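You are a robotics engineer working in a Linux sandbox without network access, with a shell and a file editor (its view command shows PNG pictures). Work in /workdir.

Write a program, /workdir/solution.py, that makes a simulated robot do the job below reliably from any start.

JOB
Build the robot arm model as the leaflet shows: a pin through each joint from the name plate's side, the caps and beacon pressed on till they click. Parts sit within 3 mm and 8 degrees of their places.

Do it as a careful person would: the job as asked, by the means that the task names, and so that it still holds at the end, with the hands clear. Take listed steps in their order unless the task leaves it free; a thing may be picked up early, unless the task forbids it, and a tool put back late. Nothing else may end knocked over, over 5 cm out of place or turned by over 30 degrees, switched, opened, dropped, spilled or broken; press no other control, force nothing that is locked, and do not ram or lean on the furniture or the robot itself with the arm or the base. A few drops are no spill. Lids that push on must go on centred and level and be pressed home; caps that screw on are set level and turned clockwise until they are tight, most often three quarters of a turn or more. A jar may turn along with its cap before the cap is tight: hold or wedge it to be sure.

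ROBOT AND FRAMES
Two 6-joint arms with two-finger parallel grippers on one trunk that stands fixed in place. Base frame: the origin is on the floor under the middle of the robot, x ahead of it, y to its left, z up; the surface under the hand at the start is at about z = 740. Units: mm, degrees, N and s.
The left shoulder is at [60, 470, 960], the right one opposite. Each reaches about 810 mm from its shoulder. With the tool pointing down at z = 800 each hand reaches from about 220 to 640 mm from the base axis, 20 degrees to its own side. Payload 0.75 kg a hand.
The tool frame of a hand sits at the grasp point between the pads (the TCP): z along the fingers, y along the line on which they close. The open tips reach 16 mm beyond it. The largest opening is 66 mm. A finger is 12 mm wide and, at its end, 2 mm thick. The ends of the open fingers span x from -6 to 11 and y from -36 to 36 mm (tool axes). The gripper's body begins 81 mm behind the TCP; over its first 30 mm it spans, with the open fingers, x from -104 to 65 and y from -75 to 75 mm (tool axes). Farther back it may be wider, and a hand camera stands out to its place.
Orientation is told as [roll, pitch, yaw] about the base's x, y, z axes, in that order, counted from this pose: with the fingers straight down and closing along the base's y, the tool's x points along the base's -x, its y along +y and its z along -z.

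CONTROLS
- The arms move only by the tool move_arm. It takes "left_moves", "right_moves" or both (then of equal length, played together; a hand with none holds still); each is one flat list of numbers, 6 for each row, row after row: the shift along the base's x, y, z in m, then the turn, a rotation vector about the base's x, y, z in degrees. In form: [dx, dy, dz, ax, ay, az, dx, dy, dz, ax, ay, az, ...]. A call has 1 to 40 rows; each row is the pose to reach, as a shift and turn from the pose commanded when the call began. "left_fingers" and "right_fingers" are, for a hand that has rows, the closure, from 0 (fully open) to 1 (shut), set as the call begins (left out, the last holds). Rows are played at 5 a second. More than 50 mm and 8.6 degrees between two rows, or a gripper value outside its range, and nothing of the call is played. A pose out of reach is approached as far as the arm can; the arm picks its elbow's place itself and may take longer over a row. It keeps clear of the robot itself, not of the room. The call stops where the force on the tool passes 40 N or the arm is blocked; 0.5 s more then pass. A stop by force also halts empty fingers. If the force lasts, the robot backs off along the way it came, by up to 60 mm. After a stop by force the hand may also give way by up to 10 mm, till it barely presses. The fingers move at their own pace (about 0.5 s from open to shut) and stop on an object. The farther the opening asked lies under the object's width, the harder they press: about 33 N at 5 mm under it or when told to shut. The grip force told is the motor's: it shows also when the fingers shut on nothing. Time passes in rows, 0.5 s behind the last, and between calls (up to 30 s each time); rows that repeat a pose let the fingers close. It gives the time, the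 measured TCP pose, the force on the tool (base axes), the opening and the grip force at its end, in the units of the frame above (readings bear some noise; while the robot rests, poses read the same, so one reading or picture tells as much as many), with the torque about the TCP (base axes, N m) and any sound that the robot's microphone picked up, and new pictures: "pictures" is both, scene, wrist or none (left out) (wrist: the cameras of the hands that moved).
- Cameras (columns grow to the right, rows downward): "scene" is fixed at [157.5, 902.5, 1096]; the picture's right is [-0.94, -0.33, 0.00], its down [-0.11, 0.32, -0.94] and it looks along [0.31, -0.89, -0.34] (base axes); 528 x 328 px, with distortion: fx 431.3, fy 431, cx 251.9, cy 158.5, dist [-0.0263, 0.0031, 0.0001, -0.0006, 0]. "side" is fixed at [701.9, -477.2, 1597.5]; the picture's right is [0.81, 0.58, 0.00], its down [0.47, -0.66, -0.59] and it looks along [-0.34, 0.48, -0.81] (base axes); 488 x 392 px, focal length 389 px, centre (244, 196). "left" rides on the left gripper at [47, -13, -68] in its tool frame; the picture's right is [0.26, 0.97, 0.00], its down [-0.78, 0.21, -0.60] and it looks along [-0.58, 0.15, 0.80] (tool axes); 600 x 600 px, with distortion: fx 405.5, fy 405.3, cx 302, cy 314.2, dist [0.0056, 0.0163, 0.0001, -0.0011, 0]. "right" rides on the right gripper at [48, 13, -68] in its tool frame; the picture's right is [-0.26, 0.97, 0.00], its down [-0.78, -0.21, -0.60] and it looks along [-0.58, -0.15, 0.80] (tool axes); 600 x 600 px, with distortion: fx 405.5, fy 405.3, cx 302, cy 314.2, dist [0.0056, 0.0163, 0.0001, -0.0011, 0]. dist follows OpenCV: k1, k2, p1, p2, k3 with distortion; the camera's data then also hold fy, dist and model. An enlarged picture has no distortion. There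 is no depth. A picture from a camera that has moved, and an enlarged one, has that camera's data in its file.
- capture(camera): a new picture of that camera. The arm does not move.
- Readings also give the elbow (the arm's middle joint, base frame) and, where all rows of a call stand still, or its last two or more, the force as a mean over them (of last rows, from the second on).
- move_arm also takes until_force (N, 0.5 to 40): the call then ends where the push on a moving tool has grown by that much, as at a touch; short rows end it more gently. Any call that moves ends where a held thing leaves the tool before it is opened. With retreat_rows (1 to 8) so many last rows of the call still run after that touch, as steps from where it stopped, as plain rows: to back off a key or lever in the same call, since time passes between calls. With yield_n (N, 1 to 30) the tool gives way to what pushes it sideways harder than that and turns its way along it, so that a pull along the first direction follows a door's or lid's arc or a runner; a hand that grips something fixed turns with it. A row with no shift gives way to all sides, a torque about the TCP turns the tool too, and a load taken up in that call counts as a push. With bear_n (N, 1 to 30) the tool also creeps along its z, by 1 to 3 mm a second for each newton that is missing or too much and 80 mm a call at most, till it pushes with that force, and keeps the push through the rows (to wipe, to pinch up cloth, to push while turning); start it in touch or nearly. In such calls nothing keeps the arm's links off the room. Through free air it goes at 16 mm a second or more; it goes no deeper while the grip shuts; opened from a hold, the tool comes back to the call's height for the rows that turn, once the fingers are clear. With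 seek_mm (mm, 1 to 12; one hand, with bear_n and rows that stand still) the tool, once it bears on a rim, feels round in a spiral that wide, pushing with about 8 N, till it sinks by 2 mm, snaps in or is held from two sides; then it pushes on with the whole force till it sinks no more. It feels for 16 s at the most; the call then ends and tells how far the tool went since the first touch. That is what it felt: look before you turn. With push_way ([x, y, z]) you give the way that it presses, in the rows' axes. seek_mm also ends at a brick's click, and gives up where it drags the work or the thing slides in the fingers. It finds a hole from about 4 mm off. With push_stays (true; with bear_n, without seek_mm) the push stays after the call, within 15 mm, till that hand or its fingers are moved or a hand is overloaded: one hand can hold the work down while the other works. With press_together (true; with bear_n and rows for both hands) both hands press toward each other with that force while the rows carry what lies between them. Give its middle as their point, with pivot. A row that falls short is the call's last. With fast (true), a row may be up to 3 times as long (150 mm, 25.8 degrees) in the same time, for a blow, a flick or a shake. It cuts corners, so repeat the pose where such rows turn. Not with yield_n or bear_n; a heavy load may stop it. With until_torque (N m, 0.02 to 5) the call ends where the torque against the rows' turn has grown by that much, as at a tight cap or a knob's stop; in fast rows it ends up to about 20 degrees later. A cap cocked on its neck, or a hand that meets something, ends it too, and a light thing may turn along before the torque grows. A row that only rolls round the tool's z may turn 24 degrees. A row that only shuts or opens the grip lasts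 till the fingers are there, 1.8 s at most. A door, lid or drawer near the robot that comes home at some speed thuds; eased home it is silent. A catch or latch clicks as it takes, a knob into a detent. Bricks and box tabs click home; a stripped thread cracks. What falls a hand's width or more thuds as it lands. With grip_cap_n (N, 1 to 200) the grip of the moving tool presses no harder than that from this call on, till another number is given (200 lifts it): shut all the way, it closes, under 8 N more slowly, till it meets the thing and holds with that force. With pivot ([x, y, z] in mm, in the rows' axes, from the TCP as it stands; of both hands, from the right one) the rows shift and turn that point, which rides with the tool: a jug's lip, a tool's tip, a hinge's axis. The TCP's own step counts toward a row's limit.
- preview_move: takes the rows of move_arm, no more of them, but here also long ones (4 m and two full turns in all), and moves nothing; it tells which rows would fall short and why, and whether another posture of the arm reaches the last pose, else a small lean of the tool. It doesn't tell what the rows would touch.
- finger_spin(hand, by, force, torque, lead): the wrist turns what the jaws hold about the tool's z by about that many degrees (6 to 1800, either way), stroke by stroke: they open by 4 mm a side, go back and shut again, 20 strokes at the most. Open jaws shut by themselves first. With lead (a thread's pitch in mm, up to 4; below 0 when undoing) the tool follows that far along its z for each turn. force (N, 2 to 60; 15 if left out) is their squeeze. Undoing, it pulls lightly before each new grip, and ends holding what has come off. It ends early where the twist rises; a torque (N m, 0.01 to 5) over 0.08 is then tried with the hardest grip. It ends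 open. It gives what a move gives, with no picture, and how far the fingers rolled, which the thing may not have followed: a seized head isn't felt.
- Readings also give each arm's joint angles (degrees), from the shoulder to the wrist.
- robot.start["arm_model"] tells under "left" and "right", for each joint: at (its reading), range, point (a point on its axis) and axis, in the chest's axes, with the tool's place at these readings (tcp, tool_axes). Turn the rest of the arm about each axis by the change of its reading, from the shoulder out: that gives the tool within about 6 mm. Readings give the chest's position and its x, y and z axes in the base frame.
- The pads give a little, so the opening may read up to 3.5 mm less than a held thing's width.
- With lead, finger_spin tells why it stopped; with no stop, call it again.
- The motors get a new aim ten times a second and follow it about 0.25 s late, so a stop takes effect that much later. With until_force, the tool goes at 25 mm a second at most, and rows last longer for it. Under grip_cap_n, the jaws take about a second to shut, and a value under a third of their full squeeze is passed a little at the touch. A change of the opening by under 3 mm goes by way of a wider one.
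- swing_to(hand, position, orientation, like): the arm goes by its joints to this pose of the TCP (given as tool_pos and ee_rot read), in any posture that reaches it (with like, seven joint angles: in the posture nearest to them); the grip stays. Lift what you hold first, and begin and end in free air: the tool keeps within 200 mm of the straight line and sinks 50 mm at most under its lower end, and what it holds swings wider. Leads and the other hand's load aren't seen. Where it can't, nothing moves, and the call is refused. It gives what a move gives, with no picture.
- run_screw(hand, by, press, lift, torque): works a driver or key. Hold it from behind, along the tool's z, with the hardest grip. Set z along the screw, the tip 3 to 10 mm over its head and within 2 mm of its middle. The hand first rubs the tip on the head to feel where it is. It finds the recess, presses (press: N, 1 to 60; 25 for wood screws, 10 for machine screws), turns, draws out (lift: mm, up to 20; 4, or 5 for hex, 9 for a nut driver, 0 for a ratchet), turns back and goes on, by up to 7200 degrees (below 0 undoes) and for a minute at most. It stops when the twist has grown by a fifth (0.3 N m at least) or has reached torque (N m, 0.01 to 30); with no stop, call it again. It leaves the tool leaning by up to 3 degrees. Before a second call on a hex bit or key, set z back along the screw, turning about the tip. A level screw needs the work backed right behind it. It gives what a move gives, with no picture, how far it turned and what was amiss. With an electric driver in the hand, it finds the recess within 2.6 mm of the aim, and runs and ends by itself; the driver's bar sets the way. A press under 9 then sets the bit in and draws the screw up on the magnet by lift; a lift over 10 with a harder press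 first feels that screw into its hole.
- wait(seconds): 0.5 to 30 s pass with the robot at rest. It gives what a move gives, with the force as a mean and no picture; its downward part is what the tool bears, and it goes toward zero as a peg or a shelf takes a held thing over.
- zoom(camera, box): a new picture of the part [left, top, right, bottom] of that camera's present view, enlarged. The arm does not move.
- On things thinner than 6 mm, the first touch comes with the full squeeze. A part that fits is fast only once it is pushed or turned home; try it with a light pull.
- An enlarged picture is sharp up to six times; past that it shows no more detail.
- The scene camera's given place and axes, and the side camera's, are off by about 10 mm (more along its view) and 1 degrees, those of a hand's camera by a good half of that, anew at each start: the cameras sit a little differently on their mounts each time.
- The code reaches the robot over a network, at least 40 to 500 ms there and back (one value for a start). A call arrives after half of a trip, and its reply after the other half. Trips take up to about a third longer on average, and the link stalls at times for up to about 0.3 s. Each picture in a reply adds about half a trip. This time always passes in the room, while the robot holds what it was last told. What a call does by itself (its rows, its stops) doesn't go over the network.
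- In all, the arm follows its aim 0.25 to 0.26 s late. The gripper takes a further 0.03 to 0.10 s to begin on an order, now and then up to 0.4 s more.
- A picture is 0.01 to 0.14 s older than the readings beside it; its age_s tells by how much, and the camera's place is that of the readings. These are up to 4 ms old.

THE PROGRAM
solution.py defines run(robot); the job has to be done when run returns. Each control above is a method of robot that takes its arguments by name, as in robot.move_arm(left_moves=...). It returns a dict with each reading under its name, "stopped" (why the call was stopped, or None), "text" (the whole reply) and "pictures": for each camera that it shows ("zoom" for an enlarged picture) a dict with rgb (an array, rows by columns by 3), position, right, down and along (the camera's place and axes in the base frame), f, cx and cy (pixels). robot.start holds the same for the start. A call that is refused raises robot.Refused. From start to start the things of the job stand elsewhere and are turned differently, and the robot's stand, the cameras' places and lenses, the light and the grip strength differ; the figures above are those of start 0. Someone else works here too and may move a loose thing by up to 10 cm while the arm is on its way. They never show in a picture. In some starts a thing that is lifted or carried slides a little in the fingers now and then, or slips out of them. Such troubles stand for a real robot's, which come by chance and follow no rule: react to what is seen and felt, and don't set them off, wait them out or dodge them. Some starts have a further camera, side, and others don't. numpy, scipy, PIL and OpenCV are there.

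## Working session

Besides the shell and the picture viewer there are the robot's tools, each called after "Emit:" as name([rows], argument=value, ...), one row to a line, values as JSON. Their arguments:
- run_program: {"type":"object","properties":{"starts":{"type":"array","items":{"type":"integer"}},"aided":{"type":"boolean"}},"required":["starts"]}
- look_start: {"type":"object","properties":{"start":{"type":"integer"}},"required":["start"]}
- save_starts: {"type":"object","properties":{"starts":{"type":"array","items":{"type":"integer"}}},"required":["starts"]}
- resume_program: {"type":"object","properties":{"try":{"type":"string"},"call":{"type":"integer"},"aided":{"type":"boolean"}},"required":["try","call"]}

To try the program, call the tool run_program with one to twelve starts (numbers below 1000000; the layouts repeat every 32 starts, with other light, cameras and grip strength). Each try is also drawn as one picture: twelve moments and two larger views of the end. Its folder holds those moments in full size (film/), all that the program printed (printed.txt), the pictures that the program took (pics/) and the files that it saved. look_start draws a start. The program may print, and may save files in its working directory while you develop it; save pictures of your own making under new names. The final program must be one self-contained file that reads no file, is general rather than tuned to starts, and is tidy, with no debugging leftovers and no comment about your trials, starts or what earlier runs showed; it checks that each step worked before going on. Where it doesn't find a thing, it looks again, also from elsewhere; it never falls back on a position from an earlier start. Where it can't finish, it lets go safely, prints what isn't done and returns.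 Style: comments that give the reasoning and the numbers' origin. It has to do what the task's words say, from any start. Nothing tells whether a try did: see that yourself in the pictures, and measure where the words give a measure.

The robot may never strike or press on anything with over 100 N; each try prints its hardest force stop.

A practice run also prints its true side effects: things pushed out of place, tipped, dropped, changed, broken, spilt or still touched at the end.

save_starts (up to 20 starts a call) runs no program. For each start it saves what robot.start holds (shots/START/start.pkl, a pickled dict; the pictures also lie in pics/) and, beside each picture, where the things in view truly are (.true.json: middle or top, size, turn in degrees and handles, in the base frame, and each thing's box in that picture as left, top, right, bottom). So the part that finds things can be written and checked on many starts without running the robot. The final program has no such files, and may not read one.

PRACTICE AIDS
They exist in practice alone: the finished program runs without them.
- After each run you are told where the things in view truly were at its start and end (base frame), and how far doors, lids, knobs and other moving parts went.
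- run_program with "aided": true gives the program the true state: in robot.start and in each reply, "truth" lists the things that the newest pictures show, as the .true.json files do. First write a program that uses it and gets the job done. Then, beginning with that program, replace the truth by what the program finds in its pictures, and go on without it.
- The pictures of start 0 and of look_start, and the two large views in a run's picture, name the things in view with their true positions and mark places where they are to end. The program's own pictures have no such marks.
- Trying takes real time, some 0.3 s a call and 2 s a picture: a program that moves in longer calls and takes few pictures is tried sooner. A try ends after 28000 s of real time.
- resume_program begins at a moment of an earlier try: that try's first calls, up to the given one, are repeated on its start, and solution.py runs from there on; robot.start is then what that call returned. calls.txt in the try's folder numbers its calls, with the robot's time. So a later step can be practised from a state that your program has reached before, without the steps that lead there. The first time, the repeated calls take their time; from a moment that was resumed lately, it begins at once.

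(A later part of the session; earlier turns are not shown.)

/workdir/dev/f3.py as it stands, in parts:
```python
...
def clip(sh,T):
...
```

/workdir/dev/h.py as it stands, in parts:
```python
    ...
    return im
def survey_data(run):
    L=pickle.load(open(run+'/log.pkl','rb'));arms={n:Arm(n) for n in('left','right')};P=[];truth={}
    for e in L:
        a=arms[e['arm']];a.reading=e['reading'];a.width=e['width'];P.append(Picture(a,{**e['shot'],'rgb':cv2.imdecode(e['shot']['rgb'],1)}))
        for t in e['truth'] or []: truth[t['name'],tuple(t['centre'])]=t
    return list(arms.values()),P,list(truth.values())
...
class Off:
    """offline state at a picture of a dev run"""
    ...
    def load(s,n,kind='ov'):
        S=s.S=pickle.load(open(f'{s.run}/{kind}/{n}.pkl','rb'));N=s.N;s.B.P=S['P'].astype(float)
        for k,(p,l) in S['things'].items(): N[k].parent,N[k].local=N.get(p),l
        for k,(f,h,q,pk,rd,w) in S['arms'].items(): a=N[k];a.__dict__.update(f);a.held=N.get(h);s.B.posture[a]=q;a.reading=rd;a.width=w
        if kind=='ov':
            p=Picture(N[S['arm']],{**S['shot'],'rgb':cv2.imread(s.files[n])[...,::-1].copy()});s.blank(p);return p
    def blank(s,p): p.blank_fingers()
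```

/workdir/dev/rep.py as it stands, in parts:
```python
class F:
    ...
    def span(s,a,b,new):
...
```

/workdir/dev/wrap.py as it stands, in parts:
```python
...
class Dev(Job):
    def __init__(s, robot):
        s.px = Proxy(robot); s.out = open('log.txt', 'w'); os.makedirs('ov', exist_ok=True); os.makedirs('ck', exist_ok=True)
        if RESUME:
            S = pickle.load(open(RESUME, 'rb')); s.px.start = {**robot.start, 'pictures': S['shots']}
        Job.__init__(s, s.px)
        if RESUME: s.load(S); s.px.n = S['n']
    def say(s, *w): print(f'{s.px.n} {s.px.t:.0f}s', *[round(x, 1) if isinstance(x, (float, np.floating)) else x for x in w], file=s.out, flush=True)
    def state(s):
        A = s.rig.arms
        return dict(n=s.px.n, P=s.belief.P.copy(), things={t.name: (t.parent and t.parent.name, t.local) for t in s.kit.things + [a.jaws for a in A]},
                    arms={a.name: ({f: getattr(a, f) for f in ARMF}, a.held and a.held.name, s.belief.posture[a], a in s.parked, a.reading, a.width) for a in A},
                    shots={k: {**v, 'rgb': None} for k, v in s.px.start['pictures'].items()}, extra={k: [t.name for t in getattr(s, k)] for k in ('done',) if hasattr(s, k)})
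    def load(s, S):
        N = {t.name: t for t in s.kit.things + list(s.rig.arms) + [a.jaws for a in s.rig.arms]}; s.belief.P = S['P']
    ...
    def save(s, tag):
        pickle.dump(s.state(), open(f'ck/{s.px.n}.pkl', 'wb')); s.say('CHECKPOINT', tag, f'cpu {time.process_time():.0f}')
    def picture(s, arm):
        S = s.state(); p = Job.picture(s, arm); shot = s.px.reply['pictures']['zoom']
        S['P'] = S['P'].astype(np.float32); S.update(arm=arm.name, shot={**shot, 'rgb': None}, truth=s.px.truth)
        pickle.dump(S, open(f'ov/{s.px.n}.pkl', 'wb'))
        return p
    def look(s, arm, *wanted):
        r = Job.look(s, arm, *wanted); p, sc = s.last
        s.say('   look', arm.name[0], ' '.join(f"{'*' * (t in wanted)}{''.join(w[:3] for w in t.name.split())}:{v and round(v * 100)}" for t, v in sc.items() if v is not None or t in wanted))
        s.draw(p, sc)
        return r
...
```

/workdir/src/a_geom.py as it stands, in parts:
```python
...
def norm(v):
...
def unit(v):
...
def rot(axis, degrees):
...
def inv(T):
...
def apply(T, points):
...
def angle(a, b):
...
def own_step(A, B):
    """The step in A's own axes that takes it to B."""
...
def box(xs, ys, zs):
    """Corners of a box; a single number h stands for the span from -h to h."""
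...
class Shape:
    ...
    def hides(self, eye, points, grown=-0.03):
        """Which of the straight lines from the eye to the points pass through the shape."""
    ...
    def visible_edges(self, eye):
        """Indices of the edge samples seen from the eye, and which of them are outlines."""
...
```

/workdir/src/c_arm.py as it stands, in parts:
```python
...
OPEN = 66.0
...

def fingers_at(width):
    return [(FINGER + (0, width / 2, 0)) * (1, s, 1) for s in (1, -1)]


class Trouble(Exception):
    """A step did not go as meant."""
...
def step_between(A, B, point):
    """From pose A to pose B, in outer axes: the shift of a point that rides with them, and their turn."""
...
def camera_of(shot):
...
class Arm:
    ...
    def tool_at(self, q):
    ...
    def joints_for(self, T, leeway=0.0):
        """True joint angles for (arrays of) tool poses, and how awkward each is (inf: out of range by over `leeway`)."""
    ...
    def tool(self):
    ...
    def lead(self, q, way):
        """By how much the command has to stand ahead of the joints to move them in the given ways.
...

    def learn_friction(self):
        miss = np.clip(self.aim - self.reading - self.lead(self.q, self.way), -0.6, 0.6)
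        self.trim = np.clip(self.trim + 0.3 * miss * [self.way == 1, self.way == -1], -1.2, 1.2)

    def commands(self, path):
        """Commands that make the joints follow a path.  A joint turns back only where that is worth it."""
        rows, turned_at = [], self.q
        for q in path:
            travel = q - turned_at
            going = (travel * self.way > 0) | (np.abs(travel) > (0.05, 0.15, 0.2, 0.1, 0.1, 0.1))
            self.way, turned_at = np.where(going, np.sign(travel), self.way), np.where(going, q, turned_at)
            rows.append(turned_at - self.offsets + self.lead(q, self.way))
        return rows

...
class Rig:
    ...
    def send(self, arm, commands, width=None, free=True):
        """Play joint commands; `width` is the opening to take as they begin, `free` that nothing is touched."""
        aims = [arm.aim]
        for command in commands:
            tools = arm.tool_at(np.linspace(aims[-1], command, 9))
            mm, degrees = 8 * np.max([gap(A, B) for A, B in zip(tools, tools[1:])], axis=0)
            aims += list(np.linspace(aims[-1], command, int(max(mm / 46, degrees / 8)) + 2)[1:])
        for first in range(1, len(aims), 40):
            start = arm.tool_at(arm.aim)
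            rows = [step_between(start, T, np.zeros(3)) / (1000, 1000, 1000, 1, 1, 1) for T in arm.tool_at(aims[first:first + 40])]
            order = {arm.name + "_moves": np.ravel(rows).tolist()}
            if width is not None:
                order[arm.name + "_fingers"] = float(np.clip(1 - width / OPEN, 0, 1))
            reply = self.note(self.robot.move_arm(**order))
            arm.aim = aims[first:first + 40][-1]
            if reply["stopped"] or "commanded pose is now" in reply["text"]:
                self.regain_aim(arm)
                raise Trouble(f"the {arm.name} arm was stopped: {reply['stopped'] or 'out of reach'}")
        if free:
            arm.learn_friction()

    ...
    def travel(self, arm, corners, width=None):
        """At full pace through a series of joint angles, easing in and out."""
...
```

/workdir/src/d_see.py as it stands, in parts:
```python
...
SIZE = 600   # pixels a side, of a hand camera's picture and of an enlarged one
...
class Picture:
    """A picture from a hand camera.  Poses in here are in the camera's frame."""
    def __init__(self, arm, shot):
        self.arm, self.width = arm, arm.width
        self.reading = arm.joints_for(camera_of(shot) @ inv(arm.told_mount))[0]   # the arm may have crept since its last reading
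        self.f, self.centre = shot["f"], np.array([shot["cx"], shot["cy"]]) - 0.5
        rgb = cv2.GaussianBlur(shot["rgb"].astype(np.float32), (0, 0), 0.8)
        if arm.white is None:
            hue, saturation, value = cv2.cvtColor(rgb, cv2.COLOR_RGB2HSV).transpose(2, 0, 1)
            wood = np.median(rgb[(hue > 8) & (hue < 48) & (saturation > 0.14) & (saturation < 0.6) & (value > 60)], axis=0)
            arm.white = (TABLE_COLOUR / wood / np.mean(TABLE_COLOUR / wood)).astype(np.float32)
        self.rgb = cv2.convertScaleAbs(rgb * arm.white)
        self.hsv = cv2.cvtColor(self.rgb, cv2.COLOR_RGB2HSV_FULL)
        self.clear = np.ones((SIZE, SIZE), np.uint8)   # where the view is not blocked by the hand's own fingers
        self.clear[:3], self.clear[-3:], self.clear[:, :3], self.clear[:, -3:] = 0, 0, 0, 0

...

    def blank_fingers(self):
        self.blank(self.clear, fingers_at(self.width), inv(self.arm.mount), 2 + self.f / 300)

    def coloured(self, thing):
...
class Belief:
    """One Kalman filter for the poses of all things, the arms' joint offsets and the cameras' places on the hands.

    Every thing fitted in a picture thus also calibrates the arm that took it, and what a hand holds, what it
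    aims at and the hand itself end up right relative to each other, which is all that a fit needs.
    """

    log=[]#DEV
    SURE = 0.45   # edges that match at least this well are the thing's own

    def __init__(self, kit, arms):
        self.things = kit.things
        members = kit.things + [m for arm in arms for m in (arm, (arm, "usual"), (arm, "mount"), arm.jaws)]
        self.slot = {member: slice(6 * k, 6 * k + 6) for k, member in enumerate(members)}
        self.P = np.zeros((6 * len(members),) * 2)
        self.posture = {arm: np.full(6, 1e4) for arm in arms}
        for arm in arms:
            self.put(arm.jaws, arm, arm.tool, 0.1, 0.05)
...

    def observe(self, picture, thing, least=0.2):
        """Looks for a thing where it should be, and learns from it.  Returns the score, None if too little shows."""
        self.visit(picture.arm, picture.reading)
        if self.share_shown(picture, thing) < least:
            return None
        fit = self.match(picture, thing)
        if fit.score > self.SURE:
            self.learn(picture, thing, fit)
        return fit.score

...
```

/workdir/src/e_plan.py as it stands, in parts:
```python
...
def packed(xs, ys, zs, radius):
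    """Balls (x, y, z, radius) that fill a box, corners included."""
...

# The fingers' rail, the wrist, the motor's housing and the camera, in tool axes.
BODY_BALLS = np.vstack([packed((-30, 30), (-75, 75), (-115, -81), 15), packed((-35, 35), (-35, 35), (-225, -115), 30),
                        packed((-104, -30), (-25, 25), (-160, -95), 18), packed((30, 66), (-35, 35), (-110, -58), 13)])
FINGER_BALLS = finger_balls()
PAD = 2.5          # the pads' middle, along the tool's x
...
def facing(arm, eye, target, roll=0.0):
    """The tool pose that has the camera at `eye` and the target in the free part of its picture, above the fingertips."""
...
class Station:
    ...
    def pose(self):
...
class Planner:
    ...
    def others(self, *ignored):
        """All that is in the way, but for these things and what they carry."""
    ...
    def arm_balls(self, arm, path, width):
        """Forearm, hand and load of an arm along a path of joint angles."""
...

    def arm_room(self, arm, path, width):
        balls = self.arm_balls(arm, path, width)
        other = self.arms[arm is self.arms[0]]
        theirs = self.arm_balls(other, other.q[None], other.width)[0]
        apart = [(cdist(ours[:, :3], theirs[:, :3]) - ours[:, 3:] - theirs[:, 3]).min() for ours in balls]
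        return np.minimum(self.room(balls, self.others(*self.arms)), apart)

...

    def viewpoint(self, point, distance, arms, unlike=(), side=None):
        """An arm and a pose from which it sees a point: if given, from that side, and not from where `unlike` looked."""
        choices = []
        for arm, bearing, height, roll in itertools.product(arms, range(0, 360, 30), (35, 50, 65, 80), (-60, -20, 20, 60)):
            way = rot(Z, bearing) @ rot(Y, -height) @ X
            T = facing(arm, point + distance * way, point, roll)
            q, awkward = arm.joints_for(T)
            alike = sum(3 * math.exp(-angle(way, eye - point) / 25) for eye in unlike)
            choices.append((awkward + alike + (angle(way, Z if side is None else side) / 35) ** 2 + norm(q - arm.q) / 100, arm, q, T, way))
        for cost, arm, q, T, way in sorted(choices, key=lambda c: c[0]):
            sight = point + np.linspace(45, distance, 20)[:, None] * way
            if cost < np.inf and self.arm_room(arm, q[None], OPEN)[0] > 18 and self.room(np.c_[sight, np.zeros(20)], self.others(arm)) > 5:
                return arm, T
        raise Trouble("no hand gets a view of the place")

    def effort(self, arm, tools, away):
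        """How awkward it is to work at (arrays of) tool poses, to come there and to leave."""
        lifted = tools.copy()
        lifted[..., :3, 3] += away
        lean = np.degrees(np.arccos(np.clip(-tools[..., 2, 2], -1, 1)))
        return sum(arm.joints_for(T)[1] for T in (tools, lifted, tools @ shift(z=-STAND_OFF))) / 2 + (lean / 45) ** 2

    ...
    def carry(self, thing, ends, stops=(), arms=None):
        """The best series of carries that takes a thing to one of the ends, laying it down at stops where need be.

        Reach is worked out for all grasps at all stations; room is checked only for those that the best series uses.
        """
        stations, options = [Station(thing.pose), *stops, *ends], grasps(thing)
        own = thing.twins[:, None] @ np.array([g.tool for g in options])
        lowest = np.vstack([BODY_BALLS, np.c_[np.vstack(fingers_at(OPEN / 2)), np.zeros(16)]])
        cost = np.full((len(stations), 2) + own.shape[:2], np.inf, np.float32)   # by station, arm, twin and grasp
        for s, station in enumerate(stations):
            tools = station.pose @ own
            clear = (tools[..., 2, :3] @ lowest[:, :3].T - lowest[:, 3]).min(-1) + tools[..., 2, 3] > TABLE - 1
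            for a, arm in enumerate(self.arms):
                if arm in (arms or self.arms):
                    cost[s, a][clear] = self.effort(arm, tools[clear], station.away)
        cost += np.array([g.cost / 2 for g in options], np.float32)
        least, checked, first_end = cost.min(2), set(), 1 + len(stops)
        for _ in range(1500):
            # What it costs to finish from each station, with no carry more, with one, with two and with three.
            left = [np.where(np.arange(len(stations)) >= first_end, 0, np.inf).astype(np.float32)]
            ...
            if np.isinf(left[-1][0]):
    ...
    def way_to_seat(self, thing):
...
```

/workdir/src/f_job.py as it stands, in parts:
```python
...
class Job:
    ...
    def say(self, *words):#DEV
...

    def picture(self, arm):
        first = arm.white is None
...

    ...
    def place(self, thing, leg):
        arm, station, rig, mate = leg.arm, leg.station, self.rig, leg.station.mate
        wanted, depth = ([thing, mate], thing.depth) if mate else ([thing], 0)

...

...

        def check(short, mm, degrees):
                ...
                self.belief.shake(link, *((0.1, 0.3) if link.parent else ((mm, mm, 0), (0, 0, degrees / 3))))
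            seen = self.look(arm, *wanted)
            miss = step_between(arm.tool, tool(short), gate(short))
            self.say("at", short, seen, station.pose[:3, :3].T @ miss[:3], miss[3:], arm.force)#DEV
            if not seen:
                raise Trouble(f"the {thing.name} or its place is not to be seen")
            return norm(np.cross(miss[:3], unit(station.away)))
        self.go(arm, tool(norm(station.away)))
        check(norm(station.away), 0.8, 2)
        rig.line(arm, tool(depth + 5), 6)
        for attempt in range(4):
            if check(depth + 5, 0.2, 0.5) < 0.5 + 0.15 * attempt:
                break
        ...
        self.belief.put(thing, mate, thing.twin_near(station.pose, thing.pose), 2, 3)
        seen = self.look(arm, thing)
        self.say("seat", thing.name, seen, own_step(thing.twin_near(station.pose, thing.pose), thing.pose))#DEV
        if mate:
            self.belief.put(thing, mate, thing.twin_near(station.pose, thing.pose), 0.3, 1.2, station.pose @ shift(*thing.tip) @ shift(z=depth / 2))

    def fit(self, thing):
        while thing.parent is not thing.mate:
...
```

```bash
cd /workdir/dev; python - <<'E'
from rep import F
with F('src/d_see.py') as r:
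    r('''    SURE = 0.45   # edges that match at least this well are the thing's own
''','''    # Right fits score 0.5 to 0.9 and chance fits up to 0.25, or 0.45 when many places are tried.
    LIKELY, SURE = 0.33, 0.45
''')
    r('''    def observe(self, picture, thing, least=0.2):''','''    def observe(self, picture, thing, least=0.3, enough=SURE):''')
    r('''        if fit.score > self.SURE:
            self.learn''','''        if fit.score > enough:
            self.learn''')
    r('''    def blank_fingers(self):
        self.blank(self.clear, fingers_at(self.width), inv(self.arm.mount), 2 + self.f / 300)
''','''    def blank_hands(self, other):
        self.blank(self.clear, fingers_at(self.arm.width), inv(self.arm.mount), 2 + self.f / 300)
        self.blank(self.clear, fingers_at(other.width) + [box(*spans) for *spans, _ in HAND_BODY], inv(self.pose) @ other.tool, self.f / 200)
''')
    r('self.arm, self.width = arm, arm.width','self.arm = arm')
    r("blocked by the hand's own fingers","blocked by a hand")
with F('src/c_arm.py') as r:
    r('''

def fingers_at(''','''
# The fingers' rail, the wrist, the motor's housing and the camera: spans in tool axes, and a size of ball to fill them with.
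HAND_BODY = [((-30, 30), (-75, 75), (-115, -81), 15), ((-35, 35), (-35, 35), (-225, -115), 30),
             ((-104, -30), (-25, 25), (-160, -95), 18), ((30, 66), (-35, 35), (-110, -58), 13)]


def fingers_at('''[1:])
    r.span('    def learn_friction','    def commands','''    def learn_friction(self, travel):
        """Only joints that have just slid tell of their friction.  Each command bears noise, so the small bands learn slowly."""
        miss = np.clip(self.aim - self.reading - self.lead(self.q, self.way), -0.6, 0.6)
        slid = (travel * self.way > 0.3) | (miss * self.way > 0.3)
        gain = slid * (0.05, 0.25, 0.15, 0.05, 0.08, 0.05)
        self.trim = np.clip(self.trim + gain * miss * [self.way == 1, self.way == -1], -1.2, 1.2)

''')
    r('''        aims = [arm.aim]
''','''        aims, before = [arm.aim], arm.reading
''')
    r('arm.learn_friction()','arm.learn_friction(arm.reading - before)')
with F('src/e_plan.py') as r:
    r.span("# The fingers' rail","FINGER_BALLS","BODY_BALLS = np.vstack([packed(*block) for block in HAND_BODY])\n")
    r('''    def arm_room(self, arm, path, width):
''','''    def arm_room(self, arm, path, width, elbow_room=0.0):
''')
    r("self.others(*self.arms)), apart)","self.others(*self.arms)), np.array(apart) - elbow_room)")
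    r.span('    def viewpoint','    def effort','''    def viewpoint(self, point, distance, arms, things=(), unlike=()):
        """An arm and a pose from which it sees what these things have round a point, and not from where `unlike` look."""
        choices = []
        for bearing, height in itertools.product(range(0, 360, 20), (15, 30, 45, 60, 75) if things else (55, 75)):
            way = rot(Z, bearing) @ rot(Y, -height) @ X
            eye = point + distance * way
            for arm in arms:
                tools = np.array([facing(arm, eye, point, roll) for roll in range(-90, 91, 30)])
                joints, awkward = arm.joints_for(tools)
                costs = awkward + norm(joints - arm.q) / 100 + sum(4 * (way @ unit(other - point)) ** 4 for other in unlike)
                choices += [(costs[k], arm, joints[k], eye) for k in np.argsort(costs)[:2] if costs[k] < np.inf]
        best = np.inf, None, None
        for cost, arm, q, eye in sorted(choices, key=lambda c: c[0]):
            if cost < best[0] and self.arm_room(arm, q[None], OPEN, 60)[0] > 18:
                cost += sum(8 * self.share_hidden(thing, point, eye, arm) for thing in things)
                best = min(best, (cost, arm, arm.tool_at(q)), key=lambda b: b[0])
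        if not best[1]:
            raise Trouble("no hand gets a view of the place")
        return best[1:]

    def share_hidden(self, thing, point, eye, arm):
        """How much of a thing's edges near a point the other hand and the other things hide from an arm's eye."""
        edges = apply(thing.pose, thing.shape.edge[thing.shape.visible_edges(apply(inv(thing.pose), eye))[0]])
        edges = edges[np.argsort(norm(edges - point))[:160:4]]
        other = self.arms[arm is self.arms[0]]
        balls, rays = self.arm_balls(other, other.q[None], other.width)[0], unit(edges - eye)
        ahead = np.clip(rays @ (balls[:, :3] - eye).T, 0, norm(edges - eye)[:, None] + 200)
        hidden = (norm(eye + rays[:, None] * ahead[..., None] - balls[:, :3]) < balls[:, 3] + 4 * (balls[:, 3] > 0)).any(1)
        for t in self.kit.things:
            if t.known and t is not thing and norm(t.middle - point) < t.shape.radius + 120:
                hidden |= t.shape.hides(apply(inv(t.pose), eye), apply(inv(t.pose), edges - 2 * rays))
        return hidden.mean()

''')
    r('''                    cost[s, a][clear] = self.effort(arm, tools[clear], station.away)
''','''                    cost[s, a][clear] = self.effort(arm, tools[clear], station.away) + (blind[a] if station.mate else 0 * blind[a])[clear]
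''')
    r('''        for s, station in enumerate(stations):
            tools = station.pose @ own
''','''        # A hand should see the point where its part meets the mate; its camera takes in 36 degrees to each side.
        tips = [np.linalg.inv(own @ arm.design_mount) @ np.r_[thing.tip - 10 * Z, 1] for arm in self.arms]
        blind = [np.clip(np.degrees(np.arctan2(np.abs(p[..., :2]).max(-1), p[..., 2])) - 30, 0, 20) / 4 for p in tips]
        for s, station in enumerate(stations):
            tools = station.pose @ own
''')
    r(" + (blind[a] if station.mate else 0 * blind[a])[clear]"," + bool(station.mate) * blind[a][clear]")
with F('src/f_job.py') as r:
    r.span('    def picture(','    def survey','''    def picture(self, arm, round_about=None):
        """A hand camera's whole view, or the 150 mm round about a point, enlarged."""
        robot, corner, size = self.rig.robot, np.zeros(2), SIZE
        if round_about is not None:
            lens, point = robot.start["pictures"][arm.name], apply(inv(arm.tool @ arm.mount), round_about)
            scale = lens["f"] / max(point[2], 50)
            size = min(round(150 * scale), SIZE)
            corner = np.clip(point[:2] * scale + (lens["cx"], lens["cy"]) - size / 2, 0, SIZE - size).round()
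        first = arm.white is None
        picture = Picture(arm, robot.zoom(camera=arm.name, box=[int(v) for v in (*corner, *corner + size)])["pictures"]["zoom"])
        arm.reading = picture.reading
        if first:
            self.belief.observe(picture, arm.jaws, 0.1)
        picture.blank_hands(self.rig.other(arm))
        return picture

    def look(self, arm, *wanted, round_about=None):
        """Learns from all that a new picture shows, the largest things first.  Returns those of the wanted that were seen."""
        picture, belief = self.picture(arm, round_about), self.belief
        scores = {}
        for thing in sorted(self.planner.others(self.kit.leaflet), key=lambda t: -t.shape.radius):
            if thing in wanted:
                scores[thing] = belief.observe(picture, thing, 0.12, belief.LIKELY)
            elif norm(thing.middle - picture.pose[:3, 3]) < 0.8 * picture.f:
                scores[thing] = belief.observe(picture, thing)
        self.last = picture, scores#DEV
        return {thing for thing in wanted if (scores[thing] or 0) > belief.LIKELY}

    def watch(self, arm, point, things, unlike):
        """Brings the free hand to where it sees the other one's work from aside; a single camera judges depth poorly."""
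        try:
            route = self.planner.route(arm, self.planner.viewpoint(point, 260, [arm], things, unlike)[1], OPEN)
        except Trouble:
            return
        self.parked.discard(arm)
        self.rig.travel(arm, route, OPEN)

''')
    r('''            seen = self.look(arm, *wanted)
            miss''','''            seen = self.look(arm, *wanted)
            if helper not in self.parked:
                seen |= self.look(helper, *wanted, round_about=apply(station.pose, thing.tip + depth * Z))
            seen = len(seen) == len(wanted)
            miss''')
    r("        wanted, depth =","        helper = rig.other(arm)\n        wanted, depth =")
    r('''        check(norm(station.away), 0.8, 2)
''','''        if mate:
            self.watch(helper, apply(station.pose, thing.tip + depth * Z), wanted, [(arm.tool @ arm.mount)[:3, 3]])
        check(norm(station.away), 0.8, 2)
''')
    r("if check(depth + 5, 0.2, 0.5) < 0.5 + 0.15 * attempt:","if check(depth + 5, 0.2, 0.5) < 0.8 + 0.15 * attempt:")
    r('''        seen = self.look(arm, thing)
        self.say("seat"''','''        seen = len(self.look(arm, thing))
        if helper not in self.parked:
            seen += len(self.look(helper, thing, round_about=thing.middle))
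        self.say("seat"''')
with F('dev/wrap.py') as r:
    r("def picture(s, arm):","def picture(s, arm, round_about=None):")
    r("Job.picture(s, arm)","Job.picture(s, arm, round_about)")
    r("def look(s, arm, *wanted):","def look(s, arm, *wanted, **k):")
    r("Job.look(s, arm, *wanted)","Job.look(s, arm, *wanted, **k)")
    r("        if RESUME: s.load(S); s.px.n = S['n']\n","""        if RESUME: s.load(S); s.px.n = S['n']
        send = s.rig.send; s.sends = open('sends.pkl', 'wb')
        def logged(arm, commands, width=None, free=True, **k):
            b, tr, a0 = arm.reading, arm.trim, arm.aim; r = send(arm, commands, width, free, **k)
            pickle.dump(dict(n=s.px.n, arm=arm.name, aim0=a0, cmds=np.array(commands), before=b, after=arm.reading, way=arm.way, trim=tr, free=free, held=arm.held and arm.held.name, offsets=arm.offsets, by=traceback.extract_stack()[-3].name + '/' + traceback.extract_stack()[-2].name), s.sends); s.sends.flush()
            return r
        s.rig.send = logged
""")
with F('dev/h.py') as r:
    r("p.blank_fingers()","p.blank_hands(s.arms[p.arm is s.arms[0]])")
    r("s.blank(p);return p","p.arm.reading=p.reading;s.blank(p);return p")
E
cat > s1.py <<'E'
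RESUME = '/workdir/runs/021_start1/ck/147.pkl'
def script(job):
    k = job.kit
    for a in job.rig.arms: a.trim = a.trim * (0, 1, 0.5, 0, 0, 0)
    for t in (k.upper_arm, k.pins[0], k.forearm, k.pins[1], k.weight, k.head, k.pins[2], *k.fingers):
        job.save(t.name); job.fit(t)
E
cd ..; python dev/build.py dev/wrap.py dev/s1.py; cd dev; cat > t7.py <<'E'
from h import *
o=Off('021');o.load(158);k=o.kit;t=k.upper_arm;l,r=o.arms;t0=time.time()
g=apply(t.goal,t.tip+35*Z);a,T=o.pl.viewpoint(g,260,[r],[t,t.mate],[(l.tool@l.mount)[:3,3]]);print((T@a.mount)[:3,3],g,time.time()-t0,o.pl.route(a,T,66),time.time()-t0)
o.load(147,'ck');legs,c=o.pl.way_to_seat(t);print(c,[(l.arm.name,l.grasp.width,angle(l.first[:3,2],-Z),angle(l.last[:3,2],-Z)) for l in legs])
E
python t7.py
```

```text
1664 lines
[ 388.96 -211.92 1007.67] [301.73 -51.72 820.97] 0.07317900657653809 [[  5.33 -26.59 111.68  -0.31  94.79   5.48]
 [ 20.59  29.71  91.07  54.12  85.72  19.99]] 0.11474800109863281
9.821934 [('left', 20.2, 5.917043195443871, 4.399999999999998), ('left', 20.2, 44.4, 47.55922501402338)]
```

Emit:
resume_program(try="021_start1", call=147, aided=true)

```text
start 1: the program ran to its end; ended at 470 s after 101 calls; force stops 0; side effects: none; picture: runs/022_start1/film.png
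truly, at the start (base frame, mm): model base middle [331.0, -27.0, 760.0], turned 57.0 degrees; pale green base ring middle [267.0, 161.0, 745.0], turned 71.0 degrees; green shoulder middle [493.0, -9.0, 769.0], turned 179.0 degrees; model motor middle [539.0, -343.0, 754.0], turned 82.0 degrees; cream upper arm middle [421.0, 286.0, 753.0], turned -109.0 degrees; green forearm middle [614.0, 206.0, 761.0], turned -86.0 degrees; steel counterweight middle [621.0, 57.0, 747.0], turned 124.0 degrees; cream gripper head middle [426.0, 438.0, 753.0], turned 127.0 degrees; orange finger middle [465.0, 144.0, 774.0], turned -91.0 degrees; orange finger middle [518.0, 143.0, 774.0], turned -91.0 degrees; black joint pin middle [384.0, -211.0, 757.0], turned -88.0 degrees; black joint pin middle [386.0, -259.0, 757.0], turned -88.0 degrees; black joint pin middle [388.0, -307.0, 757.0], turned -88.0 degrees; yellow cube middle [544.0, -118.0, 751.0], turned 131.0 degrees; green name plate middle [415.0, -360.0, 761.0], turned 2.0 degrees; blue pin cap middle [441.0, -208.0, 757.0], turned -88.0 degrees
truly, at the end (base frame, mm): model base middle [331.0, -26.0, 760.0], turned 57.0 degrees; pale green base ring middle [305.0, -52.0, 759.0], turned 59.0 degrees; green shoulder middle [297.0, -63.0, 793.0], turned 57.0 degrees; model motor middle [283.0, -85.0, 795.0], turned 143.0 degrees; cream upper arm middle [299.0, -61.0, 850.0], turned 57.0 degrees; green forearm middle [614.0, 206.0, 761.0], turned -86.0 degrees; steel counterweight middle [621.0, 57.0, 747.0], turned 124.0 degrees; cream gripper head middle [426.0, 438.0, 753.0], turned 127.0 degrees; orange finger middle [465.0, 144.0, 774.0], turned -91.0 degrees; orange finger middle [518.0, 143.0, 774.0],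 turned -91.0 degrees; black joint pin middle [309.0, -54.0, 804.0], turned 59.0 degrees; black joint pin middle [386.0, -259.0, 757.0], turned -88.0 degrees; black joint pin middle [388.0, -307.0, 757.0], turned -88.0 degrees; yellow cube middle [364.0, 40.0, 765.0], turned 147.0 degrees; green name plate middle [415.0, -360.0, 761.0], turned 2.0 degrees; blue pin cap middle [441.0, -208.0, 757.0], turned -88.0 degrees
                  ~~~~~~~^^^
  File "solution.py", line 1585, in fit
    raise Trouble(f"no hand can bring the {thing.name} to its seat")
<run_path>.Trouble: no hand can bring the forearm to its seat
```

```bash
cd /workdir/runs/022_start1; cut -c1-150 log.txt | grep -v "^  File\|^    " | sed -n '14,100p' | sed -E 's/ (fintra|pintra|innfin|outfin|nampla|cub|bea|mot|rin|cou|wripin|wricap|elbcap):[0-9]+//g'
```

```text
165 319s at 0.5 True [0.4 0.3 1.1] [-0.2 -0.2  0.1] [-0.7  2.7  6. ]
168 325s    look l *upparm:94 sho:77
168 325s seat upper arm 1 [-0.4 -0.8 -0.6 -0.9 -0.2  2.4]
168 325s plan upper arm 5.8 [('left', 20.2, 46, 47)]
170 332s    look l *upparm:82
172 335s    look l *upparm:76
174 338s    look l *upparm:61
177 344s grip upper arm [ 0.6  0.3  0.3  0.1 -0.1  0.1]
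182 359s    look l *upparm:56 *sho:None shopin:62 elbpin:59 shocap:78
183 359s    look r bas:58 *upparm:82 *sho:78
183 359s at 60.0 True [3.4 0.8 0.3] [ 0.6 -0.9  0.8] [-0.9  5.2  0.2]
185 363s    look l *upparm:62 *sho:68 shopin:61 elbpin:61 shocap:80
186 363s    look r bas:63 *upparm:81 *sho:76
186 363s at 40 True [-0.9 -2.1  1.9] [-0.1 -0.4  0.2] [ 0.4 -1.3  1.7]
189 368s    look l *upparm:59 *sho:69 shopin:63 elbpin:61 shocap:79
190 368s    look r bas:62 *upparm:77 *sho:75
190 368s at 40 True [-0.1 -1.5  2.8] [-0.3 -0.3  0.2] [-0.9  7.8  1.4]
192 371s    look l *upparm:60 *sho:70 shopin:63 elbpin:62 shocap:80
193 371s    look r bas:63 *upparm:83 *sho:74
193 371s at 40 True [ 0.5 -0.2  0.4] [-0.1 -0.1 -0.1] [-0.1  8.1 -0.1]
195 375s    look l *upparm:65 *sho:58 shopin:63 elbpin:63 shocap:80
196 375s    look r bas:61 *upparm:76 *sho:46
196 375s at 30 True [ 0.5 -0.6  2.1] [-0.6 -1.3 -0.3] [ 0.7 -2.7  1.4]
198 379s    look l *upparm:56 *sho:73 shopin:62 elbpin:66 shocap:82
199 379s    look r bas:59 *upparm:80 *sho:66
199 379s at 17 True [-0.1 -0.1  0.9] [-0.4 -0.3 -0.1] [ 0.6 -1.7  1.8]
201 384s    look l *upparm:56 *sho:72 shopin:64 elbpin:63 shocap:82
202 384s    look r bas:64 *upparm:78 *sho:63
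202 384s at 0.5 True [ 0.1 -0.1  0.4] [-0.5  0.1 -0.2] [ 0.6 -2.2  2.5]
205 390s    look l *upparm:72 sho:68 shopin:63
206 390s    look r bas:57 *upparm:84 sho:44
206 390s seat upper arm 2 [ 1.  -1.3  0.1 -1.  -0.8 -0.2]
206 390s CHECKPOINT shoulder pin cpu 10
206 390s plan shoulder pin 2.4 [('right', 22, 19, 19)]
209 403s    look r *shopin:62 elbpin:52 shocap:80
211 406s    look r *shopin:69 elbpin:64 shocap:83
213 410s    look r *shopin:70 elbpin:58 shocap:81
216 415s grip shoulder pin [ 0.9 -0.9  0.  -0.1 -0.4  0. ]
221 433s    look r bas:49 *sho:66 *shopin:65
222 433s    look l upparm:91 *sho:78 *shopin:63 elbpin:51 shocap:66
222 433s at 60.0 True [-1.   0.6 -1.9] [-0.1  0.1  0.9] [-3.6 -2.5  0.3]
224 437s    look r bas:50 *sho:68 *shopin:55
225 437s    look l upparm:95 *sho:80 *shopin:58 shocap:68
225 437s at 40 True [ 1.9 -1.  -0.7] [0.3 0.3 0.2] [ 6.3  6.2 -2.3]
228 442s    look r bas:51 *sho:68 *shopin:56
229 442s    look l upparm:96 *sho:80 *shopin:56 shocap:69
229 442s at 40 True [ 1.4 -1.4 -1.1] [0.1 0.7 0.1] [-1.2 -0.5 -2.3]
231 445s    look r bas:48 *sho:66 *shopin:57
232 445s    look l upparm:96 *sho:80 *shopin:58 shocap:67
232 445s at 40 True [ 1.3 -0.1 -0.8] [0.2 0.7 0.1] [-3.8 -3.3  1.2]
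234 448s    look r bas:50 *sho:65 *shopin:50
235 448s    look l upparm:94 *sho:79 *shopin:60 shocap:68
235 448s at 40 True [ 1.   0.2 -0.7] [0.2 0.7 0.2] [-4.  -3.4  1.6]
237 452s    look r bas:47 *sho:71 *shopin:47
238 452s    look l upparm:93 *sho:79 *shopin:57 shocap:70
238 452s at 30 True [ 1.3  0.9 -2. ] [ 0.3  0.3 -0.1] [-2.6 -1.8  1. ]
240 457s    look r bas:50 *sho:42 *shopin:49
241 457s    look l *sho:34 *shopin:64 shocap:68
241 457s at 17 True [ 1.6 -0.5 -3.6] [-0.5 -0.4 -0.1] [ 6.3  6.5 -2.9]
243 462s    look r bas:55 *sho:47 *shopin:37
244 462s    look l *sho:40 *shopin:64 shocap:70
244 462s at 0.5 True [ 1.3 -1.1 -4.5] [-0.6 -0.5  0.3] [ 2.5  1.5 -4.5]
247 468s    look r bas:59 upparm:77 sho:59 *shopin:43
248 468s    look l sho:33 *shopin:45 elbpin:75 shocap:68
248 468s seat shoulder pin 2 [ 0.5 -0.4  6.   0.  -0.6  0. ]
248 468s CHECKPOINT forearm cpu 15
248 468s plan forearm inf []
248 468s Traceback (most recent call last):
<run_path>.Trouble: no hand can bring the forearm to its seat

248 468s CHECKPOINT end cpu 16
```

```bash
cd /workdir/runs/022_start1/ov; python ../../../dev/mont.py -c 3 -s 520 -o /workdir/pics/l1.png 193.jpg 234.jpg 235.jpg 241.jpg 247.jpg 248.jpg; grep -n "^236 \|^239 \|^242 \|^245 " ../replies.txt | sed -E 's/left_[a-z_ ]+: [^|]*\| //g'; grep -ci "sound\|click" ../replies.txt
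```

```text
89:236 move_arm {'right_moves': 7} t: 452.4 | right_tool_pos: [349.3, -79.9, 818.1] | right_ee_rot: [-1.0, -19.2, 148.2] | right_contact_force: [-2.6, -1.8, 1.0] | right_torque: [0.01, -0.11, -0.01] | right_width: 20.7 | right_grip_force: 33.5 | right_joint angles: [45.8, 38.4, 0.0, 81.9, 21.1, 64.5, -112.3] | right joints allow a turn about the tool's z of: [280.0, -60.0]
92:239 move_arm {'right_moves': 9} t: 456.8 | right_tool_pos: [338.9, -74.2, 819.0] | right_ee_rot: [-1.3, -19.2, 148.1] | right_contact_force: [6.3, 6.5, -2.9] | right_torque: [-0.12, 0.07, 0.07] | right_width: 20.6 | right_grip_force: 33.3 | right_joint angles: [47.1, 37.6, 0.0, 83.2, 21.4, 63.3, -111.3] | right joints allow a turn about the tool's z of: [280.0, -60.0]
95:242 move_arm {'right_moves': 11} t: 461.6 | right_tool_pos: [324.6, -65.7, 819.3] | right_ee_rot: [-1.3, -18.5, 147.9] | right_contact_force: [2.5, 1.5, -4.5] | right_torque: [0.11, -0.12, -0.06] | right_width: 20.6 | right_grip_force: 32.8 | right_joint angles: [49.3, 36.9, 0.0, 84.4, 21.0, 62.0, -108.9] | right joints allow a turn about the tool's z of: [280.0, -60.0]
98:245 move_arm {'right_moves': 4, 'right_fingers': 0.43939393939393945} t: 465.0 | right_tool_pos: [324.1, -66.2, 819.3] | right_ee_rot: [-1.2, -18.4, 147.8] | right_contact_force: [5.5, 6.2, -2.4] | right_mean force: [4.43, 5.54, -1.58] | right_torque: [-0.01, 0.08, -0.01] | right_width: 36.9 | right_grip_force: 0.0 | right_joint angles: [49.3, 36.8, 0.0, 84.5, 20.9, 62.0, -108.8] | right joints allow a turn about the tool's z of: [280.0, -60.0]
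0
```

View /workdir/pics/l1.png

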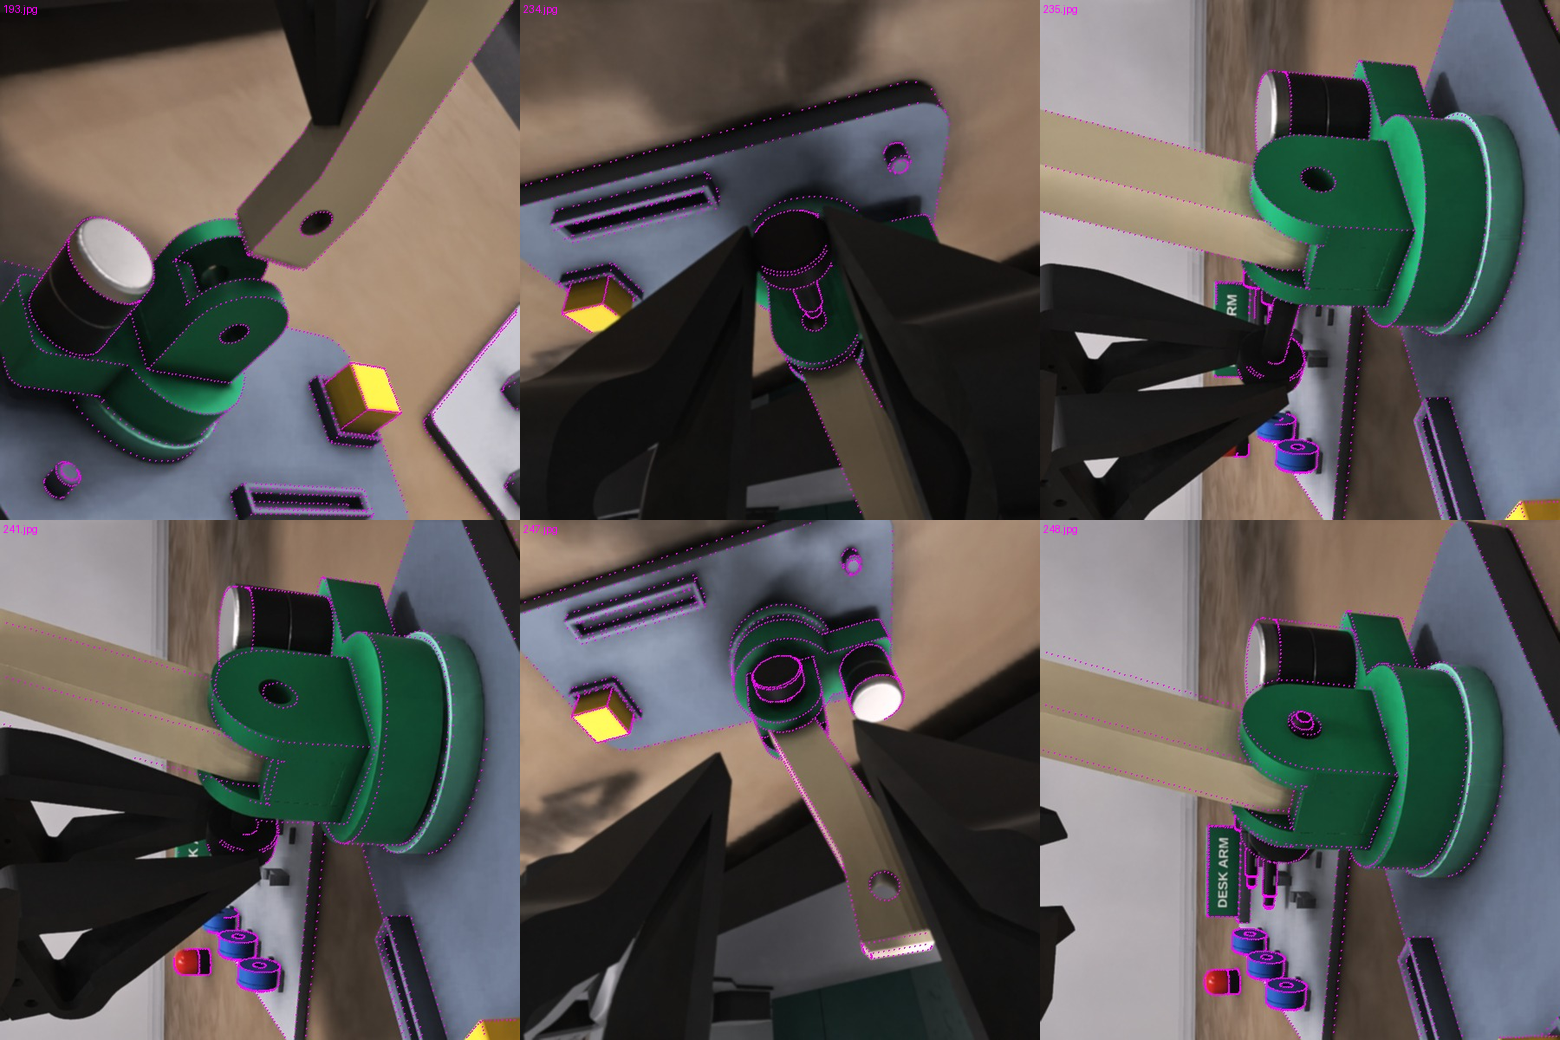

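```bash
cd /workdir/dev; cat >> h.py <<'E'
def sends(run):
    L=[]
    for r in sorted(glob.glob(f'/workdir/runs/{run}*/sends.pkl')):
        f=open(r,'rb')
        while True:
            try: L.append({**pickle.load(f),'run':r.split('/')[-2]})
            except EOFError: break
    return L
I=lambda v:(np.asarray(v)*100).round().astype(int)
E
cat > fz.py <<'E'
from h import *
for e in sends(sys.argv[1]):
    if any(int(a)<=e['n']<=int(b) for a,b in zip(sys.argv[2::2],sys.argv[3::2])):
        print(e['n'],e['by'][-12:],'dcmd',I(e['cmds'][-1]-e['aim0']),'moved',I(e['after']-e['before']),'cmd-rd',I(e['cmds'][-1]-e['after']),'way',e['way'][:3],'off',I(e['offsets']))
E
python fz.py 022 184 197 223 239| tr -s ' '
```

```text
184 line/follow dcmd [ -34 242 111 207 -39 -354] moved [ -28 182 137 240 -62 -370] cmd-rd [-19 -1 -46 28 27 -10] way [-1. 1. 1.] off [ 22 -7 -31 -4 232 -183]
187 place/settle dcmd [ -4 -49 19 59 -35 -71] moved [ -8 16 8 17 -8 -46] cmd-rd [-10 -75 -27 76 -10 -45] way [-1. 0.7 0.5] off [ 23 -6 -31 -5 232 -186]
188 place/settle dcmd [ 4 66 -117 -55 80 86] moved [ 2 24 -57 -6 41 49] cmd-rd [ -9 -33 -87 27 29 -7] way [-0.5 1. -1. ] off [ 23 -6 -31 -5 232 -186]
191 place/settle dcmd [-10 -22 -32 -9 36 -16] moved [ -4 -1 -43 7 45 -19] cmd-rd [-10 -58 -69 17 12 -10] way [-1. 0.7 -1. ] off [ 22 -6 -32 -7 232 -186]
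194 line/follow dcmd [ -1 131 119 97 -109 -156] moved [ -8 98 39 44 -69 -120] cmd-rd [ -3 -34 17 71 -27 -49] way [-1. 1. 1.] off [ 22 -6 -34 -9 233 -186]
197 line/follow dcmd [ -37 109 137 288 -102 -358] moved [ -16 103 119 287 -111 -347] cmd-rd [-25 -27 27 68 -17 -64] way [-1. 1. 1.] off [ 21 -4 -36 -8 232 -186]
223 line/follow dcmd [ 247 -319 227 -1 -138 117] moved [249 -90 122 5 -73 156] cmd-rd [ 9 -250 2 21 -23 -13] way [ 1. -1. 1.] off [ 70 42 -74 -122 91 87]
226 place/settle dcmd [ -3 -14 96 20 -110 -45] moved [ 11 21 39 32 -66 -23] cmd-rd [ 2 -251 -7 13 -32 -20] way [ 1. -0.7 1. ] off [ 74 49 -76 -125 93 96]
227 place/settle dcmd [ 3 21 -115 -37 71 37] moved [ -1 -1 -78 -32 60 15] cmd-rd [ 5 -229 -44 9 -22 3] way [ 0.5 -0.7 -1. ] off [ 74 49 -76 -125 93 96]
230 place/settle dcmd [ -9 242 -48 29 51 -39] moved [ 9 49 -65 4 35 14] cmd-rd [ -5 -6 -80 38 29 -36] way [ 0.5 1. -1. ] off [ 75 46 -75 -126 95 101]
233 place/settle dcmd [ 4 3 -4 -4 7 1] moved [ 5 39 -65 4 36 12] cmd-rd [ -1 -9 -77 34 36 -35] way [ 0.5 1. -1. ] off [ 74 47 -76 -126 95 103]
236 line/follow dcmd [103 -26 64 46 -55 81] moved [ 97 39 -43 33 29 56] cmd-rd [ 11 -40 -30 50 -11 2] way [ 1. 1. -1.] off [ 73 48 -77 -127 95 105]
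239 line/follow dcmd [ 150 -288 149 16 -107 120] moved [139 -49 72 40 -86 113] cmd-rd [ 29 -249 -11 31 2 20] way [ 1. -1. 1.] off [ 74 46 -77 -129 96 107]
```

```bash
cd /workdir/dev; cat > t8.py <<'E'
from h import *
for run in('021','022'):
  o=Off(run)
  for n in o.ns[::4]:
    S=pickle.load(open(f'{o.run}/ov/{n}.pkl','rb'));a=o.N[S['arm']];f,h,q,pk,rd,w=S['arms'][a.name]
    T=a.tool_at(rd);T2=camera_of(S['shot'])@inv(f['told_mount'])
    print(n,a.name[0],'own',own_step(T,T2).round(1),'base',step_between(T,T2,np.zeros(3))[:3].round(1),'j6',round(rd[5]))
E
python t8.py | tr -s ' '
```

```text
5 l own [ 0.2 0. -0.1 -0. 0. 0. ] base [-0.2 0.1 0.1] j6 -38
13 l own [ 0.2 -0. -0.1 -0. 0.1 0. ] base [-0.1 0.2 0. ] j6 42
21 l own [-0.1 -0.1 -0.1 0. 0. 0. ] base [ 0.1 -0.1 0.1] j6 -21
30 r own [-0.7 0.1 -0.5 -0.1 -0. 0. ] base [0.4 0.1 0.8] j6 45
38 r own [-0.3 -0.2 0.1 0. 0. 0. ] base [ 0.3 -0.2 -0.1] j6 32
47 l own [ 0.3 -0.5 -0. 0.1 -0. 0. ] base [ 0.2 -0.5 0.1] j6 -90
60 l own [ 0.4 -0.4 -0.3 0.1 -0. 0. ] base [-0. -0.5 0.4] j6 -99
70 r own [ 0.1 0.1 -0.1 0. -0. 0. ] base [-0.2 -0. 0.1] j6 -6
83 r own [ 0.6 -0.2 0.1 0. -0. 0. ] base [-0.1 -0.5 -0.2] j6 2
94 r own [ 0.5 0.3 0.3 0.1 -0. -0. ] base [-0.5 -0.2 -0.4] j6 3
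103 r own [ 0.8 0.7 -0.3 0.1 0.1 -0. ] base [-0.7 -0.9 -0. ] j6 -53
116 r own [-0.8 0.3 0.2 -0.1 0. 0.1] base [ 0.8 -0.2 0.1] j6 109
126 r own [-1.1 0.2 0.1 -0.1 0. 0.1] base [ 1. -0.4 0.3] j6 109
138 r own [ 0.6 -0. -0.1 0.1 -0. 0.1] base [-0.3 -0.5 0. ] j6 1
147 r own [ 0.4 0.3 -0.4 0.1 -0.1 0. ] base [-0.4 -0.2 0.5] j6 1
158 l own [ 0.4 0.1 0.1 -0. 0. 0.1] base [ 0.1 0.1 -0.4] j6 -132
150 l own [ 0.3 0.1 0.1 -0. 0. 0. ] base [-0.1 0.3 -0.1] j6 4
161 l own [ 0.8 -0.1 0.1 0. 0.2 0.1] base [ 0.2 0.7 -0.2] j6 60
170 l own [-0.1 -0.1 -0. 0.1 0. 0. ] base [ 0.1 0. -0. ] j6 -31
183 r own [ 0.5 0.6 -0.4 -0. 0.1 0.1] base [-0. -0.1 0.8] j6 -19
190 r own [ 0.1 1. -0.4 -0. 0.1 -0. ] base [0.5 0.1 1. ] j6 -19
196 r own [-0. 1. -0.5 0. 0.1 -0. ] base [ 0.6 -0. 0.9] j6 -19
202 r own [ 0.3 1.2 -0.6 0. 0.1 -0. ] base [ 0.4 -0.1 1.3] j6 -19
211 r own [-0.6 0. 0. -0.1 -0. 0.1] base [0.6 0. 0.2] j6 71
224 r own [ 0.4 1.9 -0.1 0. 0.1 -0. ] base [-0.7 -1.9 -0.1] j6 -112
231 r own [ 0.4 1.5 -0.2 0.1 0.1 -0. ] base [-0.4 -1.5 0.1] j6 -113
237 r own [ 0.6 1.7 -0.1 0.1 0.1 0. ] base [-0.4 -1.7 -0.2] j6 -112
243 r own [ 0.6 1.7 -0.3 0.1 0.2 0. ] base [-0.3 -1.8 0.1] j6 -109
```

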